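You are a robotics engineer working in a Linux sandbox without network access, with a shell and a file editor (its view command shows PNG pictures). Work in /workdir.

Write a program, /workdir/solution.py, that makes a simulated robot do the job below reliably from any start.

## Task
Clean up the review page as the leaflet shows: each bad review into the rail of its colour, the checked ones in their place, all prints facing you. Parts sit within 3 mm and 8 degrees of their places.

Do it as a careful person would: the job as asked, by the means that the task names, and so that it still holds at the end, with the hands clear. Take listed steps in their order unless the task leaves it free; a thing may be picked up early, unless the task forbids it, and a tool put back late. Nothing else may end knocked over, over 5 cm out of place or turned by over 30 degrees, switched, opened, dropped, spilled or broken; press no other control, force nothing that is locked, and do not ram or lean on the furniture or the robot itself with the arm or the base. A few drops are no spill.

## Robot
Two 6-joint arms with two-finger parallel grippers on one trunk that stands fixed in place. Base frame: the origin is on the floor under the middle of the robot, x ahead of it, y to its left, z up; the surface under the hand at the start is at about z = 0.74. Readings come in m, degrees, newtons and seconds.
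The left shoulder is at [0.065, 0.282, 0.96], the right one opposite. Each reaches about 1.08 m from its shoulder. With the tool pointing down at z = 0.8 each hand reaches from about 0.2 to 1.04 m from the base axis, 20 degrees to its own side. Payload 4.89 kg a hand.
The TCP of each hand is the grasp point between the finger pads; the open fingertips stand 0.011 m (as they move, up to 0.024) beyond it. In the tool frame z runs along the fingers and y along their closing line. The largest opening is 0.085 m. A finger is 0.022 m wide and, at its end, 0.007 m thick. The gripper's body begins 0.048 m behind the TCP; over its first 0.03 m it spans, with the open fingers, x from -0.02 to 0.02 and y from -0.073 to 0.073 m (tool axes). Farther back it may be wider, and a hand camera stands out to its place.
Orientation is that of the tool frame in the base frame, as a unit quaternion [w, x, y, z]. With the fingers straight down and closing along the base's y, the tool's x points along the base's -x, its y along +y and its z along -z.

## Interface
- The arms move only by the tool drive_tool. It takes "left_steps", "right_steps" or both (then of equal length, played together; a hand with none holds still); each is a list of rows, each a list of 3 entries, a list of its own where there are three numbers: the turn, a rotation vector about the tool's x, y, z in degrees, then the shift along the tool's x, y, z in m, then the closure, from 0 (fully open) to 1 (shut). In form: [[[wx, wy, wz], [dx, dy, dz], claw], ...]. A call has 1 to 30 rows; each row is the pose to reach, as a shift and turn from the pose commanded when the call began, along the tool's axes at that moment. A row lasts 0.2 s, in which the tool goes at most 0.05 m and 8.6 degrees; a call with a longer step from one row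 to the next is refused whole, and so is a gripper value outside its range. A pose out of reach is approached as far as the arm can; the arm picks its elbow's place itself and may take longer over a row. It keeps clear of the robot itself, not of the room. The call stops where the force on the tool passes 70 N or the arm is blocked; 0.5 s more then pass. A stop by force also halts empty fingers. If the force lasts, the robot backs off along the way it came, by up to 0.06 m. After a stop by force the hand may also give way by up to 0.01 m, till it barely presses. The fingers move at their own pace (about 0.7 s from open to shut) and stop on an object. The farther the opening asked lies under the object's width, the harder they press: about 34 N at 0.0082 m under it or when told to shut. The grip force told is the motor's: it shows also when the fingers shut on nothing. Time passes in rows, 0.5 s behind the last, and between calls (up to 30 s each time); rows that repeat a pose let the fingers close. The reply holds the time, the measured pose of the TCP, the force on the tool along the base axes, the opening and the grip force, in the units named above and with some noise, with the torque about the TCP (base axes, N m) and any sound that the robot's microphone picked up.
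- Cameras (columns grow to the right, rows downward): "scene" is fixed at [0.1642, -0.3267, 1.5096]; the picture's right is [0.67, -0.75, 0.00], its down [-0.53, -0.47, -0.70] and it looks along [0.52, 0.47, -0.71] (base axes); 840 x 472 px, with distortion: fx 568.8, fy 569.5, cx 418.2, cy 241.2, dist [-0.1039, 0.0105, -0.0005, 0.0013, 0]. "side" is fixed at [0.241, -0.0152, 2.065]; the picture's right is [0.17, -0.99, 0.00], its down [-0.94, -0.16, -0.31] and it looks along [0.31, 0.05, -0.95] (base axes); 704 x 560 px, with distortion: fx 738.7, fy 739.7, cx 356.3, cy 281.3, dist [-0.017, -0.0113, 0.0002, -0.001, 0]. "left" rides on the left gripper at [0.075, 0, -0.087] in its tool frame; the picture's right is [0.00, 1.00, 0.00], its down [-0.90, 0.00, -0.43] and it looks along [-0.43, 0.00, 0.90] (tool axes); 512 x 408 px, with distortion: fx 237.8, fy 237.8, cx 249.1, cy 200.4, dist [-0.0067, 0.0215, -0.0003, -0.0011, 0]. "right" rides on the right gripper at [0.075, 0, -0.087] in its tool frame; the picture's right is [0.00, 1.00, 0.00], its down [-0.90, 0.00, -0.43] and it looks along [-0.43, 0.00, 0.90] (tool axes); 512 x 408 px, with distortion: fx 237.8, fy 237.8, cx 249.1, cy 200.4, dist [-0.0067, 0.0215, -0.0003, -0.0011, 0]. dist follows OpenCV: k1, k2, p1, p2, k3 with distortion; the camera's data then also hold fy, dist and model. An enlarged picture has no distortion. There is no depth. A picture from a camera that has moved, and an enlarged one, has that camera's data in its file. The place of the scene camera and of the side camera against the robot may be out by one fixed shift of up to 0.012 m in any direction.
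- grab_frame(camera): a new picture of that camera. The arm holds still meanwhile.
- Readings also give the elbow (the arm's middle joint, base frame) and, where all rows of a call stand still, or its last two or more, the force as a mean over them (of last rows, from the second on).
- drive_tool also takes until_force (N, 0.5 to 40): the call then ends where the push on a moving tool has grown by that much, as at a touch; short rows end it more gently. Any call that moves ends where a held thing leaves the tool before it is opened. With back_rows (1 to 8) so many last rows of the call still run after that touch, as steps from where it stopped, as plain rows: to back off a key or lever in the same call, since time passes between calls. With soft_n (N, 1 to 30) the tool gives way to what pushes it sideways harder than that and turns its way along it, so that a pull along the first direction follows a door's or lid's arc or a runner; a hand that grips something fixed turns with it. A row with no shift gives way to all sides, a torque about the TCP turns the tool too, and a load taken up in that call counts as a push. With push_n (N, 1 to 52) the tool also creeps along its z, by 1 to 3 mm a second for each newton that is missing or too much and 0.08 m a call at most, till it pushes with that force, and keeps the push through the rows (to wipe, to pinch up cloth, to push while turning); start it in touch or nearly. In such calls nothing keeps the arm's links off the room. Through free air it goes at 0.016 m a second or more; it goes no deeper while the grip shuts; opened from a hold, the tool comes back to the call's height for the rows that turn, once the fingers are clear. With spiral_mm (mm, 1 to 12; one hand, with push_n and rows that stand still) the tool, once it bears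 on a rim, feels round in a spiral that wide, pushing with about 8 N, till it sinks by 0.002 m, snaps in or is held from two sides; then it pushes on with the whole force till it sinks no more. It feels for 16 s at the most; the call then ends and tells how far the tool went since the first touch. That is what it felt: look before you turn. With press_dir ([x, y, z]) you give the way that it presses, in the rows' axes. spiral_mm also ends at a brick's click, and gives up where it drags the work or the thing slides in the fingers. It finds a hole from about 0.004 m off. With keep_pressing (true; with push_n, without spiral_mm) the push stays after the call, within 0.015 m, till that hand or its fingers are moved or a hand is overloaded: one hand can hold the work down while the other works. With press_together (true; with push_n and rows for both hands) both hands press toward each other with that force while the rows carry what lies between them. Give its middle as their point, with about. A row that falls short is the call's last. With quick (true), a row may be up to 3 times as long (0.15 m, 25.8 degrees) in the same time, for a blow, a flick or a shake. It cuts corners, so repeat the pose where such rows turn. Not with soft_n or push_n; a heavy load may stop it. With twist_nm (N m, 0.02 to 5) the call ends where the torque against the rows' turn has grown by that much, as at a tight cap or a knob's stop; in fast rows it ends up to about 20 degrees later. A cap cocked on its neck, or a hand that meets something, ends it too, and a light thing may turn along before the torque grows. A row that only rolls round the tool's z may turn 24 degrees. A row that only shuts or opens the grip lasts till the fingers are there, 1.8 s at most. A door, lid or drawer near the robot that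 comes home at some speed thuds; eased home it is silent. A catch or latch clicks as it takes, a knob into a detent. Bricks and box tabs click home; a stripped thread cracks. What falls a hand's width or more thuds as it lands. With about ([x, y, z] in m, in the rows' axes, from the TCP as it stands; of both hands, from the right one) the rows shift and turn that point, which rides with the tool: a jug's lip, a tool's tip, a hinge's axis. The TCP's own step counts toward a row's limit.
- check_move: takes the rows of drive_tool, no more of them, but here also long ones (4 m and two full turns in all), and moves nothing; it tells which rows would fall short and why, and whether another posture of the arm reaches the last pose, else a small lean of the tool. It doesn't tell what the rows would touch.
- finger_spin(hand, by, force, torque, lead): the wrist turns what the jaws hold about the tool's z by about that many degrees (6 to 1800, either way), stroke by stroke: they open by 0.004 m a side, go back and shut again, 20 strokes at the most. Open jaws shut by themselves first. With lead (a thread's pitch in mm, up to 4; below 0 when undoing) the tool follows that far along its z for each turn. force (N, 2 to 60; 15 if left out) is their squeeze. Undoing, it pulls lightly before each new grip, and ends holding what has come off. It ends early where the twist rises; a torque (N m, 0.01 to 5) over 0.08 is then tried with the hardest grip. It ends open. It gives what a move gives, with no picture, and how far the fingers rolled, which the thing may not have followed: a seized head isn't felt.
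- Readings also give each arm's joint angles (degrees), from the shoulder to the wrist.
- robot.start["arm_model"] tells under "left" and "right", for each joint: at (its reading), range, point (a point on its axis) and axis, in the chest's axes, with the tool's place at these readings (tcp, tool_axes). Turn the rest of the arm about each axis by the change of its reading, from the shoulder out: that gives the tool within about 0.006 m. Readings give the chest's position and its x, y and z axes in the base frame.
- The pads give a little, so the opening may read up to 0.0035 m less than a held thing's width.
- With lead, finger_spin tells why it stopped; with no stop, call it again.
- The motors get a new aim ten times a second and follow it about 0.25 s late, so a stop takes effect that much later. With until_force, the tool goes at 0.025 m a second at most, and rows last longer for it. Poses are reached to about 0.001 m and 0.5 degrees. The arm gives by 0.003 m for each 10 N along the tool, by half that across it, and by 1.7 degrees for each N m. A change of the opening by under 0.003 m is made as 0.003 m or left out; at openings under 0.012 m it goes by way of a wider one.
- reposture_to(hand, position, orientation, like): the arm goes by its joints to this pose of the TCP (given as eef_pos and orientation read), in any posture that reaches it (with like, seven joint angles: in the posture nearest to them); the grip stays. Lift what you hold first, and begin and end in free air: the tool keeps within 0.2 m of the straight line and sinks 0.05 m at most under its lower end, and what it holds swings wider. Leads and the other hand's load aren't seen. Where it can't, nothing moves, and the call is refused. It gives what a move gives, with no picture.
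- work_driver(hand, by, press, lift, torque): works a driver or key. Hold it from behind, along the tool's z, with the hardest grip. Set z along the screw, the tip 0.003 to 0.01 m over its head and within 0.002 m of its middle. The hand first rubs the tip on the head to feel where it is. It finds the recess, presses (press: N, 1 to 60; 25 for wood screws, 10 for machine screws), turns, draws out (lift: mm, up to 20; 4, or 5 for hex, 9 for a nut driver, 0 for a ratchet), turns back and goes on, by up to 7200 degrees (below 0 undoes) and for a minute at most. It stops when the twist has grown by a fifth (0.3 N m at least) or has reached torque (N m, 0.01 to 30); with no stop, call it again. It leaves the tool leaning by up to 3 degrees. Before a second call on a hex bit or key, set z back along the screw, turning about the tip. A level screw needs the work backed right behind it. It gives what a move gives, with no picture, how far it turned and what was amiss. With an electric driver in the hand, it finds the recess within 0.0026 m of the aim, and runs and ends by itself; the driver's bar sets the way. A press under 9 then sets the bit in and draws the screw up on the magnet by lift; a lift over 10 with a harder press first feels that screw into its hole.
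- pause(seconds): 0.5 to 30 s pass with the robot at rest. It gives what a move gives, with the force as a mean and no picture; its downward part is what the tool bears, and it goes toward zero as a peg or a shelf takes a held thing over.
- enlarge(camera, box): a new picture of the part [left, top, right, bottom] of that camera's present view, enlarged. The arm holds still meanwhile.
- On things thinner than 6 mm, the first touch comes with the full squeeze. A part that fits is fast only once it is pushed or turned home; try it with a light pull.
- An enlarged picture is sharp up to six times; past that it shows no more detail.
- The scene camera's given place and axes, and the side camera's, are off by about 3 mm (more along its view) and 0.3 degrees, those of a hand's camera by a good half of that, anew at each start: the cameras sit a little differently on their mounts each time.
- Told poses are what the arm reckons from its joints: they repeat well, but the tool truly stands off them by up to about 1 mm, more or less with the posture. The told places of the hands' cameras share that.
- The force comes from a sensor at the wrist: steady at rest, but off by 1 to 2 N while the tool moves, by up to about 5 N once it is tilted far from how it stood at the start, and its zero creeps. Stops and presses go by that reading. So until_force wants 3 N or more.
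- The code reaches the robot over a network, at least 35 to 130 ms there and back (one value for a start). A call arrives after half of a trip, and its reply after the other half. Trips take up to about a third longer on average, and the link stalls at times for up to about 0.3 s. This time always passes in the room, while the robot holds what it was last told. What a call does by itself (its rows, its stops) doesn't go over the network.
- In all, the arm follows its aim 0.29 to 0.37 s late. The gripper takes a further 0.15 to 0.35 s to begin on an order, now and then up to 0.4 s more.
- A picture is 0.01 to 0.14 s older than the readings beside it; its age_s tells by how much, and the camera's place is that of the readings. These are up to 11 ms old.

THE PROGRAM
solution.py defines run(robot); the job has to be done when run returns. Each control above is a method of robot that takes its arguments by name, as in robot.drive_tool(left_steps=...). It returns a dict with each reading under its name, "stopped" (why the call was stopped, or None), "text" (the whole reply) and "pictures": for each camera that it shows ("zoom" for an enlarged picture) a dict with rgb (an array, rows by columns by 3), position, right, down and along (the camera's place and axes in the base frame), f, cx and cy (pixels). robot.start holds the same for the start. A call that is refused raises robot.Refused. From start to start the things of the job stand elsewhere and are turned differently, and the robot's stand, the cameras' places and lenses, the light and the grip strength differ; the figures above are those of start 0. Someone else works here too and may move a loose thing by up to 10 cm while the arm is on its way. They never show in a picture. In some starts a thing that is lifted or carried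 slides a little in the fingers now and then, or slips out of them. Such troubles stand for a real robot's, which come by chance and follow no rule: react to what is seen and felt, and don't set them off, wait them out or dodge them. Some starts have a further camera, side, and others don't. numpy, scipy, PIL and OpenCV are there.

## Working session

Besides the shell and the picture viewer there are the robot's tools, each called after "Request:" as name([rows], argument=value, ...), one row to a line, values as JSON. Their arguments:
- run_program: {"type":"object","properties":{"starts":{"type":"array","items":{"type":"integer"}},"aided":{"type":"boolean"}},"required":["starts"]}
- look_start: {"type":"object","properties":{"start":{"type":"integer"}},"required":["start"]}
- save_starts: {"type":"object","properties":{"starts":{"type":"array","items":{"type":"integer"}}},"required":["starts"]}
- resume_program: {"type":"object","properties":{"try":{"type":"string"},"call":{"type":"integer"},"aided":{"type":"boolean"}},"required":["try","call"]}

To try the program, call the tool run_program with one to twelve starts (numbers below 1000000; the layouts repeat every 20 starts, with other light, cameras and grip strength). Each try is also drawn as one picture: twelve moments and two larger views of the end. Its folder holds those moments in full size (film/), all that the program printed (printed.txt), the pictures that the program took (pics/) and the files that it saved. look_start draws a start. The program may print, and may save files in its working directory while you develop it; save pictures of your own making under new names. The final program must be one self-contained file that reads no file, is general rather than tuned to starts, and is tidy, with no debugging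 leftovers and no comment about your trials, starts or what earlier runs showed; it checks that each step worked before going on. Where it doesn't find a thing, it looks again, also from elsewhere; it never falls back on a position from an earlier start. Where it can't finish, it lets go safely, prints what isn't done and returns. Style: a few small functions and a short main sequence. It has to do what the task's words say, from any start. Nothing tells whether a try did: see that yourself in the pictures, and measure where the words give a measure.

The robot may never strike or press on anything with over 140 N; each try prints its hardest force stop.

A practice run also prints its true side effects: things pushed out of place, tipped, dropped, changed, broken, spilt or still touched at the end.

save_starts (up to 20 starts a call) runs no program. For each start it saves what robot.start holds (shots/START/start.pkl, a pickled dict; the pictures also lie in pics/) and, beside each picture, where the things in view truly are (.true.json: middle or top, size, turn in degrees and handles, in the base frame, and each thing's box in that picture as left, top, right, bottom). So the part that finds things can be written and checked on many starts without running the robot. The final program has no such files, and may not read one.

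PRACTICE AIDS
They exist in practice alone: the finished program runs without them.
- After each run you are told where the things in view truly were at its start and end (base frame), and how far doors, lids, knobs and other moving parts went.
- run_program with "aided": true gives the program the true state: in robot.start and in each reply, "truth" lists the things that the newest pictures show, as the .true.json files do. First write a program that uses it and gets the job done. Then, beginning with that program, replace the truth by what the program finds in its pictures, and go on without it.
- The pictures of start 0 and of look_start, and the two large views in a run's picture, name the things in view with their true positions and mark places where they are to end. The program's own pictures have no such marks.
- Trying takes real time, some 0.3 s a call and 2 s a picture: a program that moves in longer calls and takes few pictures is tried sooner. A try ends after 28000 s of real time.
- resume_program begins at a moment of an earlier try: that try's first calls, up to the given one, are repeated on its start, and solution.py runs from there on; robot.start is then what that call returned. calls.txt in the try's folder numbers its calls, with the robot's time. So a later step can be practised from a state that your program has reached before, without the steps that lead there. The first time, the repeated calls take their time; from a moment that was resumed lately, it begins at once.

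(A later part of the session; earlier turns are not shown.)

Request:
run_program(starts=[9,11,12,13,14,15,16,17,18,19], aided=true)

```text
start 9: the program ran to its end; ended at 462 s after 244 calls; force stops 0; side effects: none; picture: runs/009_start9/film.png
truly, at the start (base frame, m): fake review tile middle [0.575, 0.071, 0.789], turned -90.0 degrees; spam tile middle [0.575, 0.009, 0.789], turned -90.0 degrees; complaint tile middle [0.575, -0.053, 0.789], turned -90.0 degrees; spam tile middle [0.65, 0.102, 0.811], turned -90.0 degrees; complaint tile middle [0.65, 0.04, 0.811], turned -90.0 degrees; fake review tile middle [0.65, -0.022, 0.811], turned -90.0 degrees; spam tile middle [0.65, -0.084, 0.811], turned -90.0 degrees; five-star tile middle [0.529, -0.22, 0.781], turned -88.0 degrees; four-star tile middle [0.531, -0.282, 0.781], turned -88.0 degrees; four-star tile middle [0.597, -0.218, 0.781], turned 92.0 degrees; five-star tile middle [0.599, -0.28, 0.781], turned -88.0 degrees; five-star tile middle [0.664, -0.185, 0.781], turned -88.0 degrees; four-star tile middle [0.666, -0.247, 0.781], turned -88.0 degrees; five-star tile middle [0.668, -0.309, 0.781], turned 92.0 degrees; tile holder middle [0.598, -0.249, 0.754], turned -88.0 degrees; leaflet middle [0.829, 0.005, 0.873], turned -92.0 degrees
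truly, at the end (base frame, m): fake review tile middle [0.605, 0.217, 0.799], turned -90.0 degrees; spam tile middle [0.673, 0.186, 0.815], turned -90.0 degrees; complaint tile middle [0.537, 0.217, 0.783], turned -90.0 degrees; spam tile middle [0.673, 0.31, 0.815], turned -90.0 degrees; complaint tile middle [0.536, 0.279, 0.783], turned -90.0 degrees; fake review tile middle [0.605, 0.279, 0.799], turned -90.0 degrees; spam tile middle [0.673, 0.248, 0.815], turned -90.0 degrees; five-star tile middle [0.65, 0.102, 0.811], turned -90.0 degrees; four-star tile middle [0.575, 0.072, 0.789], turned -90.0 degrees; four-star tile middle [0.575, 0.009, 0.789], turned -90.0 degrees; five-star tile middle [0.65, 0.04, 0.811], turned -90.0 degrees; five-star tile middle [0.65, -0.022, 0.811], turned -90.0 degrees; four-star tile middle [0.575, -0.052, 0.789], turned -90.0 degrees; five-star tile middle [0.65, -0.084, 0.811], turned -90.0 degrees; caddy middle [0.52, 0.57, 0.757], turned -90.0 degrees; face plate middle [0.563, -0.685, 0.764], turned -90.0 degrees
not done doesn't go in cpu 14

start 11: the program ran to its end; ended at 450 s after 255 calls; force stops 0; side effects: none; picture: runs/009_start11/film.png
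truly, at the start (base frame, m): fake review tile middle [0.625, 0.121, 0.789], turned -90.0 degrees; spam tile middle [0.625, 0.059, 0.789], turned -90.0 degrees; complaint tile middle [0.625, -0.003, 0.789], turned -90.0 degrees; spam tile middle [0.7, 0.152, 0.811], turned -90.0 degrees; complaint tile middle [0.7, 0.09, 0.811], turned -90.0 degrees; fake review tile middle [0.7, 0.028, 0.811], turned -90.0 degrees; spam tile middle [0.7, -0.034, 0.811], turned -90.0 degrees; five-star tile middle [0.519, -0.171, 0.781], turned -94.0 degrees; four-star tile middle [0.515, -0.233, 0.781], turned -94.0 degrees; four-star tile middle [0.587, -0.175, 0.781], turned 86.0 degrees; five-star tile middle [0.583, -0.237, 0.781], turned -94.0 degrees; five-star tile middle [0.657, -0.149, 0.781], turned -94.0 degrees; four-star tile middle [0.652, -0.211, 0.781], turned -94.0 degrees; five-star tile middle [0.648, -0.273, 0.781], turned 86.0 degrees; tile holder middle [0.585, -0.206, 0.754], turned -94.0 degrees; face plate middle [0.613, -0.635, 0.764], turned -90.0 degrees
truly, at the end (base frame, m): fake review tile middle [0.655, 0.267, 0.799], turned -90.0 degrees; spam tile middle [0.723, 0.236, 0.815], turned -90.0 degrees; complaint tile middle [0.587, 0.267, 0.783], turned -90.0 degrees; spam tile middle [0.723, 0.36, 0.815], turned -90.0 degrees; complaint tile middle [0.587, 0.329, 0.783], turned -90.0 degrees; fake review tile middle [0.655, 0.329, 0.799], turned -90.0 degrees; spam tile middle [0.723, 0.298, 0.815], turned -90.0 degrees; five-star tile middle [0.7, 0.152, 0.811], turned -90.0 degrees; four-star tile middle [0.625, 0.121, 0.789], turned -90.0 degrees; four-star tile middle [0.625, 0.059, 0.789], turned -90.0 degrees; five-star tile middle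 [0.7, 0.09, 0.811], turned -90.0 degrees; five-star tile middle [0.7, 0.028, 0.811], turned -90.0 degrees; four-star tile middle [0.625, -0.003, 0.789], turned -90.0 degrees; five-star tile middle [0.7, -0.034, 0.811], turned -90.0 degrees; caddy middle [0.57, 0.62, 0.757], turned -90.0 degrees; face plate middle [0.613, -0.635, 0.764], turned -90.0 degrees
 cpu 14

start 12: the program ran to its end; ended at 369 s after 227 calls; force stops 0; side effects: none; picture: runs/009_start12/film.png
truly, at the start (base frame, m): fake review tile middle [0.575, 0.171, 0.789], turned -90.0 degrees; spam tile middle [0.575, 0.109, 0.789], turned -90.0 degrees; complaint tile middle [0.575, 0.047, 0.789], turned -90.0 degrees; spam tile middle [0.65, 0.202, 0.811], turned -90.0 degrees; complaint tile middle [0.65, 0.14, 0.811], turned -90.0 degrees; fake review tile middle [0.65, 0.078, 0.811], turned -90.0 degrees; spam tile middle [0.65, 0.016, 0.811], turned -90.0 degrees; five-star tile middle [0.511, -0.122, 0.781], turned -92.0 degrees; four-star tile middle [0.509, -0.184, 0.781], turned -92.0 degrees; four-star tile middle [0.579, -0.125, 0.781], turned 88.0 degrees; five-star tile middle [0.577, -0.187, 0.781], turned -92.0 degrees; five-star tile middle [0.649, -0.096, 0.781], turned -92.0 degrees; four-star tile middle [0.646, -0.158, 0.781], turned -92.0 degrees; five-star tile middle [0.643, -0.22, 0.781], turned 88.0 degrees; leaflet middle [0.849, 0.223, 0.873], turned -84.0 degrees; dusting brush middle [0.705, 0.605, 0.797], turned -90.0 degrees
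truly, at the end (base frame, m): fake review tile middle [0.605, 0.317, 0.799], turned -90.0 degrees; spam tile middle [0.673, 0.286, 0.815], turned -90.0 degrees; complaint tile middle [0.537, 0.317, 0.783], turned -90.0 degrees; spam tile middle [0.673, 0.41, 0.815], turned -90.0 degrees; complaint tile middle [0.537, 0.379, 0.783], turned -90.0 degrees; fake review tile middle [0.605, 0.379, 0.799], turned -90.0 degrees; spam tile middle [0.673, 0.348, 0.815], turned -90.0 degrees; five-star tile middle [0.65, 0.202, 0.811], turned -90.0 degrees; four-star tile middle [0.575, 0.171, 0.789], turned -90.0 degrees; four-star tile middle [0.575, 0.109, 0.789], turned -90.0 degrees; five-star tile middle [0.65, 0.14, 0.811], turned -90.0 degrees; five-star tile middle [0.65, 0.078, 0.811], turned -90.0 degrees; four-star tile middle [0.575, 0.047, 0.789], turned -90.0 degrees; five-star tile middle [0.65, 0.016, 0.811], turned -90.0 degrees; face plate middle [0.563, -0.585, 0.764], turned -90.0 degrees; caddy middle [0.52, 0.67, 0.757], turned -90.0 degrees
 cpu 13

start 13: the program ran to its end; ended at 398 s after 235 calls; force stops 0; side effects: none; picture: runs/009_start13/film.png
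truly, at the start (base frame, m): fake review tile middle [0.525, 0.121, 0.789], turned -90.0 degrees; spam tile middle [0.525, 0.059, 0.789], turned -90.0 degrees; complaint tile middle [0.525, -0.003, 0.789], turned -90.0 degrees; spam tile middle [0.6, 0.152, 0.811], turned -90.0 degrees; complaint tile middle [0.6, 0.09, 0.811], turned -90.0 degrees; fake review tile middle [0.6, 0.028, 0.811], turned -90.0 degrees; spam tile middle [0.6, -0.034, 0.811], turned -90.0 degrees; five-star tile middle [0.515, -0.175, 0.781], turned -90.0 degrees; four-star tile middle [0.515, -0.237, 0.781], turned -90.0 degrees; four-star tile middle [0.583, -0.175, 0.781], turned 90.0 degrees; five-star tile middle [0.583, -0.237, 0.781], turned -90.0 degrees; five-star tile middle [0.651, -0.145, 0.781], turned -90.0 degrees; four-star tile middle [0.651, -0.207, 0.781], turned -90.0 degrees; five-star tile middle [0.651, -0.269, 0.781], turned 90.0 degrees; tile holder middle [0.583, -0.206, 0.754], turned -90.0 degrees; leaflet middle [0.845, 0.075, 0.873], turned -86.0 degrees
truly, at the end (base frame, m): fake review tile middle [0.555, 0.267, 0.799], turned -90.0 degrees; spam tile middle [0.623, 0.236, 0.815], turned -89.0 degrees; complaint tile middle [0.487, 0.267, 0.783], turned -90.0 degrees; spam tile middle [0.623, 0.36, 0.815], turned -90.0 degrees; complaint tile middle [0.487, 0.329, 0.783], turned -90.0 degrees; fake review tile middle [0.555, 0.329, 0.799], turned -90.0 degrees; spam tile middle [0.623, 0.298, 0.815], turned -90.0 degrees; five-star tile middle [0.6, 0.152, 0.811], turned -90.0 degrees; four-star tile middle [0.525, 0.121, 0.789], turned -90.0 degrees; four-star tile middle [0.525, 0.059, 0.789], turned -90.0 degrees; five-star tile middle [0.6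, 0.089, 0.811], turned -90.0 degrees; five-star tile middle [0.6, 0.028, 0.811], turned -90.0 degrees; four-star tile middle [0.525, -0.003, 0.789], turned -90.0 degrees; five-star tile middle [0.6, -0.034, 0.811], turned -90.0 degrees; dusting brush middle [0.655, 0.555, 0.797], turned -90.0 degrees; face plate middle [0.513, -0.635, 0.764], turned -90.0 degrees
 cpu 13

start 14: the program ran to its end; ended at 436 s after 230 calls; force stops 0; side effects: none; picture: runs/009_start14/film.png
truly, at the start (base frame, m): fake review tile middle [0.525, 0.071, 0.789], turned -90.0 degrees; spam tile middle [0.525, 0.009, 0.789], turned -90.0 degrees; complaint tile middle [0.525, -0.053, 0.789], turned -90.0 degrees; spam tile middle [0.6, 0.102, 0.811], turned -90.0 degrees; complaint tile middle [0.6, 0.04, 0.811], turned -90.0 degrees; fake review tile middle [0.6, -0.022, 0.811], turned -90.0 degrees; spam tile middle [0.6, -0.084, 0.811], turned -90.0 degrees; five-star tile middle [0.528, -0.213, 0.781], turned -92.0 degrees; four-star tile middle [0.525, -0.275, 0.781], turned -92.0 degrees; four-star tile middle [0.596, -0.216, 0.781], turned 88.0 degrees; five-star tile middle [0.593, -0.278, 0.781], turned -92.0 degrees; five-star tile middle [0.665, -0.188, 0.781], turned -92.0 degrees; four-star tile middle [0.662, -0.25, 0.781], turned -92.0 degrees; five-star tile middle [0.66, -0.312, 0.781], turned 88.0 degrees; tile holder middle [0.594, -0.247, 0.754], turned -92.0 degrees; dusting brush middle [0.655, 0.505, 0.797], turned -90.0 degrees
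truly, at the end (base frame, m): fake review tile middle [0.555, 0.217, 0.799], turned -89.0 degrees; spam tile middle [0.623, 0.186, 0.815], turned -90.0 degrees; complaint tile middle [0.487, 0.217, 0.783], turned -90.0 degrees; spam tile middle [0.623, 0.31, 0.815], turned -90.0 degrees; complaint tile middle [0.487, 0.279, 0.783], turned -90.0 degrees; fake review tile middle [0.555, 0.279, 0.799], turned -90.0 degrees; spam tile middle [0.623, 0.248, 0.815], turned -90.0 degrees; five-star tile middle [0.6, 0.102, 0.811], turned -90.0 degrees; four-star tile middle [0.525, 0.071, 0.789], turned -91.0 degrees; four-star tile middle [0.525, 0.009, 0.789], turned -90.0 degrees; five-star tile middle [0.6, 0.04, 0.811], turned -91.0 degrees; five-star tile middle [0.6, -0.022, 0.811], turned -90.0 degrees; four-star tile middle [0.525, -0.053, 0.789], turned -90.0 degrees; five-star tile middle [0.6, -0.084, 0.811], turned -90.0 degrees; caddy middle [0.47, 0.57, 0.757], turned -90.0 degrees; dusting brush middle [0.655, 0.505, 0.797], turned -90.0 degrees
 cpu 13

start 15: the program ran to its end; ended at 404 s after 231 calls; force stops 0; side effects: none; picture: runs/009_start15/film.png
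truly, at the start (base frame, m): fake review tile middle [0.625, 0.121, 0.789], turned -90.0 degrees; spam tile middle [0.625, 0.059, 0.789], turned -90.0 degrees; complaint tile middle [0.625, -0.003, 0.789], turned -90.0 degrees; spam tile middle [0.7, 0.152, 0.811], turned -90.0 degrees; complaint tile middle [0.7, 0.09, 0.811], turned -90.0 degrees; fake review tile middle [0.7, 0.028, 0.811], turned -90.0 degrees; spam tile middle [0.7, -0.034, 0.811], turned -90.0 degrees; five-star tile middle [0.544, -0.183, 0.781], turned -88.0 degrees; four-star tile middle [0.547, -0.245, 0.781], turned -88.0 degrees; four-star tile middle [0.612, -0.18, 0.781], turned 92.0 degrees; five-star tile middle [0.615, -0.242, 0.781], turned -88.0 degrees; five-star tile middle [0.679, -0.147, 0.781], turned -88.0 degrees; four-star tile middle [0.681, -0.208, 0.781], turned -88.0 degrees; five-star tile middle [0.684, -0.27, 0.781], turned 92.0 degrees; tile holder middle [0.613, -0.211, 0.754], turned -88.0 degrees; dusting brush middle [0.755, 0.555, 0.797], turned -90.0 degrees
truly, at the end (base frame, m): fake review tile middle [0.655, 0.267, 0.799], turned -90.0 degrees; spam tile middle [0.723, 0.236, 0.815], turned -90.0 degrees; complaint tile middle [0.587, 0.267, 0.783], turned -90.0 degrees; spam tile middle [0.723, 0.36, 0.815], turned -90.0 degrees; complaint tile middle [0.587, 0.329, 0.783], turned -90.0 degrees; fake review tile middle [0.655, 0.329, 0.799], turned -90.0 degrees; spam tile middle [0.723, 0.298, 0.815], turned -90.0 degrees; five-star tile middle [0.7, 0.152, 0.811], turned -90.0 degrees; four-star tile middle [0.625, 0.121, 0.789], turned -90.0 degrees; four-star tile middle [0.625, 0.059, 0.789], turned -90.0 degrees; five-star tile middle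 [0.7, 0.09, 0.811], turned -90.0 degrees; five-star tile middle [0.7, 0.028, 0.811], turned -90.0 degrees; four-star tile middle [0.625, -0.003, 0.789], turned -90.0 degrees; five-star tile middle [0.7, -0.034, 0.811], turned -90.0 degrees; caddy middle [0.57, 0.62, 0.757], turned -90.0 degrees; face plate middle [0.613, -0.635, 0.764], turned -90.0 degrees
 cpu 14

start 16: the program ran to its end; ended at 412 s after 228 calls; force stops 0; side effects: none; picture: runs/009_start16/film.png
truly, at the start (base frame, m): fake review tile middle [0.525, 0.121, 0.789], turned -90.0 degrees; spam tile middle [0.525, 0.059, 0.789], turned -90.0 degrees; complaint tile middle [0.525, -0.003, 0.789], turned -90.0 degrees; spam tile middle [0.6, 0.152, 0.811], turned -90.0 degrees; complaint tile middle [0.6, 0.09, 0.811], turned -90.0 degrees; fake review tile middle [0.6, 0.028, 0.811], turned -90.0 degrees; spam tile middle [0.6, -0.034, 0.811], turned -90.0 degrees; five-star tile middle [0.51, -0.165, 0.781], turned -96.0 degrees; four-star tile middle [0.503, -0.226, 0.781], turned -96.0 degrees; four-star tile middle [0.578, -0.172, 0.781], turned 84.0 degrees; five-star tile middle [0.571, -0.234, 0.781], turned -96.0 degrees; five-star tile middle [0.649, -0.149, 0.781], turned -96.0 degrees; four-star tile middle [0.642, -0.211, 0.781], turned -96.0 degrees; five-star tile middle [0.635, -0.272, 0.781], turned 84.0 degrees; tile holder middle [0.574, -0.203, 0.754], turned -96.0 degrees; dusting brush middle [0.655, 0.555, 0.797], turned -90.0 degrees
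truly, at the end (base frame, m): fake review tile middle [0.555, 0.267, 0.799], turned -90.0 degrees; spam tile middle [0.623, 0.236, 0.815], turned -89.0 degrees; complaint tile middle [0.487, 0.267, 0.783], turned -90.0 degrees; spam tile middle [0.623, 0.36, 0.815], turned -90.0 degrees; complaint tile middle [0.487, 0.329, 0.783], turned -90.0 degrees; fake review tile middle [0.555, 0.329, 0.799], turned -90.0 degrees; spam tile middle [0.623, 0.298, 0.815], turned -90.0 degrees; five-star tile middle [0.6, 0.152, 0.811], turned -91.0 degrees; four-star tile middle [0.525, 0.121, 0.789], turned -90.0 degrees; four-star tile middle [0.525, 0.059, 0.789], turned -90.0 degrees; five-star tile middle [0.6, 0.09, 0.811], turned -90.0 degrees; five-star tile middle [0.6, 0.028, 0.811], turned -90.0 degrees; four-star tile middle [0.525, -0.003, 0.789], turned -90.0 degrees; five-star tile middle [0.6, -0.034, 0.811], turned -90.0 degrees; dusting brush middle [0.655, 0.555, 0.797], turned -90.0 degrees; face plate middle [0.513, -0.635, 0.764], turned -90.0 degrees
 cpu 14

start 17: the program ran to its end; ended at 391 s after 228 calls; force stops 0; side effects: none; picture: runs/009_start17/film.png
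truly, at the start (base frame, m): fake review tile middle [0.525, 0.221, 0.789], turned -90.0 degrees; spam tile middle [0.525, 0.159, 0.789], turned -90.0 degrees; complaint tile middle [0.525, 0.097, 0.789], turned -90.0 degrees; spam tile middle [0.6, 0.252, 0.811], turned -90.0 degrees; complaint tile middle [0.6, 0.19, 0.811], turned -90.0 degrees; fake review tile middle [0.6, 0.128, 0.811], turned -90.0 degrees; spam tile middle [0.6, 0.066, 0.811], turned -90.0 degrees; five-star tile middle [0.517, -0.064, 0.781], turned -91.0 degrees; four-star tile middle [0.517, -0.126, 0.781], turned -91.0 degrees; four-star tile middle [0.585, -0.065, 0.781], turned 89.0 degrees; five-star tile middle [0.585, -0.127, 0.781], turned -91.0 degrees; five-star tile middle [0.654, -0.035, 0.781], turned -91.0 degrees; four-star tile middle [0.653, -0.097, 0.781], turned -91.0 degrees; five-star tile middle [0.652, -0.159, 0.781], turned 89.0 degrees; leaflet middle [0.824, 0.223, 0.873], turned -88.0 degrees; tile holder middle [0.585, -0.096, 0.754], turned -91.0 degrees
truly, at the end (base frame, m): fake review tile middle [0.555, 0.367, 0.799], turned -90.0 degrees; spam tile middle [0.623, 0.336, 0.815], turned -90.0 degrees; complaint tile middle [0.487, 0.367, 0.783], turned -90.0 degrees; spam tile middle [0.623, 0.46, 0.815], turned -90.0 degrees; complaint tile middle [0.487, 0.429, 0.783], turned -90.0 degrees; fake review tile middle [0.555, 0.429, 0.799], turned -90.0 degrees; spam tile middle [0.623, 0.398, 0.815], turned -90.0 degrees; five-star tile middle [0.6, 0.252, 0.811], turned -90.0 degrees; four-star tile middle [0.525, 0.221, 0.789], turned -90.0 degrees; four-star tile middle [0.525, 0.159, 0.789], turned -90.0 degrees; five-star tile middle [0.6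, 0.19, 0.811], turned -90.0 degrees; five-star tile middle [0.6, 0.128, 0.811], turned -90.0 degrees; four-star tile middle [0.525, 0.097, 0.789], turned -90.0 degrees; five-star tile middle [0.6, 0.066, 0.811], turned -90.0 degrees; face plate middle [0.513, -0.535, 0.764], turned -90.0 degrees; plate rest middle [0.555, -0.535, 0.747], turned -90.0 degrees
 cpu 13

start 18: the program ran to its end; ended at 394 s after 229 calls; force stops 0; side effects: none; picture: runs/009_start18/film.png
truly, at the start (base frame, m): fake review tile middle [0.625, 0.171, 0.789], turned -90.0 degrees; spam tile middle [0.625, 0.109, 0.789], turned -90.0 degrees; complaint tile middle [0.625, 0.047, 0.789], turned -90.0 degrees; spam tile middle [0.7, 0.202, 0.811], turned -90.0 degrees; complaint tile middle [0.7, 0.14, 0.811], turned -90.0 degrees; fake review tile middle [0.7, 0.078, 0.811], turned -90.0 degrees; spam tile middle [0.7, 0.016, 0.811], turned -90.0 degrees; five-star tile middle [0.628, -0.128, 0.781], turned -86.0 degrees; four-star tile middle [0.632, -0.19, 0.781], turned -86.0 degrees; four-star tile middle [0.696, -0.124, 0.781], turned 94.0 degrees; five-star tile middle [0.7, -0.185, 0.781], turned -86.0 degrees; five-star tile middle [0.762, -0.088, 0.781], turned -86.0 degrees; four-star tile middle [0.766, -0.15, 0.781], turned -86.0 degrees; five-star tile middle [0.77, -0.212, 0.781], turned 94.0 degrees; tile holder middle [0.698, -0.155, 0.754], turned -86.0 degrees
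truly, at the end (base frame, m): fake review tile middle [0.655, 0.317, 0.799], turned -90.0 degrees; spam tile middle [0.723, 0.286, 0.815], turned -90.0 degrees; complaint tile middle [0.587, 0.317, 0.783], turned -90.0 degrees; spam tile middle [0.723, 0.41, 0.815], turned -90.0 degrees; complaint tile middle [0.587, 0.379, 0.783], turned -90.0 degrees; fake review tile middle [0.655, 0.379, 0.799], turned -90.0 degrees; spam tile middle [0.723, 0.348, 0.815], turned -90.0 degrees; five-star tile middle [0.7, 0.202, 0.811], turned -90.0 degrees; four-star tile middle [0.625, 0.171, 0.789], turned -90.0 degrees; four-star tile middle [0.625, 0.109, 0.789], turned -90.0 degrees; five-star tile middle [0.7, 0.14, 0.811], turned -90.0 degrees; five-star tile middle [0.7, 0.078, 0.811], turned -90.0 degrees; four-star tile middle [0.625, 0.047, 0.789], turned -90.0 degrees; five-star tile middle [0.7, 0.016, 0.811], turned -90.0 degrees; face plate middle [0.613, -0.585, 0.764], turned -90.0 degrees; caddy middle [0.57, 0.67, 0.757], turned -90.0 degrees
 cpu 14

start 19: the program ran to its end; ended at 409 s after 231 calls; force stops 0; side effects: none; picture: runs/009_start19/film.png
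truly, at the start (base frame, m): fake review tile middle [0.575, 0.121, 0.789], turned -90.0 degrees; spam tile middle [0.575, 0.059, 0.789], turned -90.0 degrees; complaint tile middle [0.575, -0.003, 0.789], turned -90.0 degrees; spam tile middle [0.65, 0.152, 0.811], turned -90.0 degrees; complaint tile middle [0.65, 0.09, 0.811], turned -90.0 degrees; fake review tile middle [0.65, 0.028, 0.811], turned -90.0 degrees; spam tile middle [0.65, -0.034, 0.811], turned -90.0 degrees; five-star tile middle [0.527, -0.164, 0.781], turned -95.0 degrees; four-star tile middle [0.522, -0.226, 0.781], turned -95.0 degrees; four-star tile middle [0.595, -0.17, 0.781], turned 85.0 degrees; five-star tile middle [0.589, -0.231, 0.781], turned -95.0 degrees; five-star tile middle [0.665, -0.145, 0.781], turned -95.0 degrees; four-star tile middle [0.66, -0.206, 0.781], turned -95.0 degrees; five-star tile middle [0.654, -0.268, 0.781], turned 85.0 degrees; tile holder middle [0.592, -0.201, 0.754], turned -95.0 degrees; leaflet middle [0.883, 0.027, 0.873], turned -96.0 degrees
truly, at the end (base frame, m): fake review tile middle [0.605, 0.267, 0.799], turned -90.0 degrees; spam tile middle [0.673, 0.236, 0.815], turned -90.0 degrees; complaint tile middle [0.537, 0.267, 0.783], turned -90.0 degrees; spam tile middle [0.673, 0.36, 0.815], turned -90.0 degrees; complaint tile middle [0.537, 0.329, 0.783], turned -90.0 degrees; fake review tile middle [0.605, 0.329, 0.799], turned -90.0 degrees; spam tile middle [0.673, 0.298, 0.815], turned -90.0 degrees; five-star tile middle [0.65, 0.152, 0.811], turned -90.0 degrees; four-star tile middle [0.575, 0.121, 0.789], turned -90.0 degrees; four-star tile middle [0.575, 0.059, 0.789], turned -90.0 degrees; five-star tile middle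 [0.65, 0.09, 0.811], turned -90.0 degrees; five-star tile middle [0.65, 0.028, 0.811], turned -90.0 degrees; four-star tile middle [0.575, -0.003, 0.789], turned -90.0 degrees; five-star tile middle [0.65, -0.034, 0.811], turned -90.0 degrees; caddy middle [0.52, 0.62, 0.757], turned -90.0 degrees; face plate middle [0.563, -0.635, 0.764], turned -90.0 degrees
 cpu 14
```

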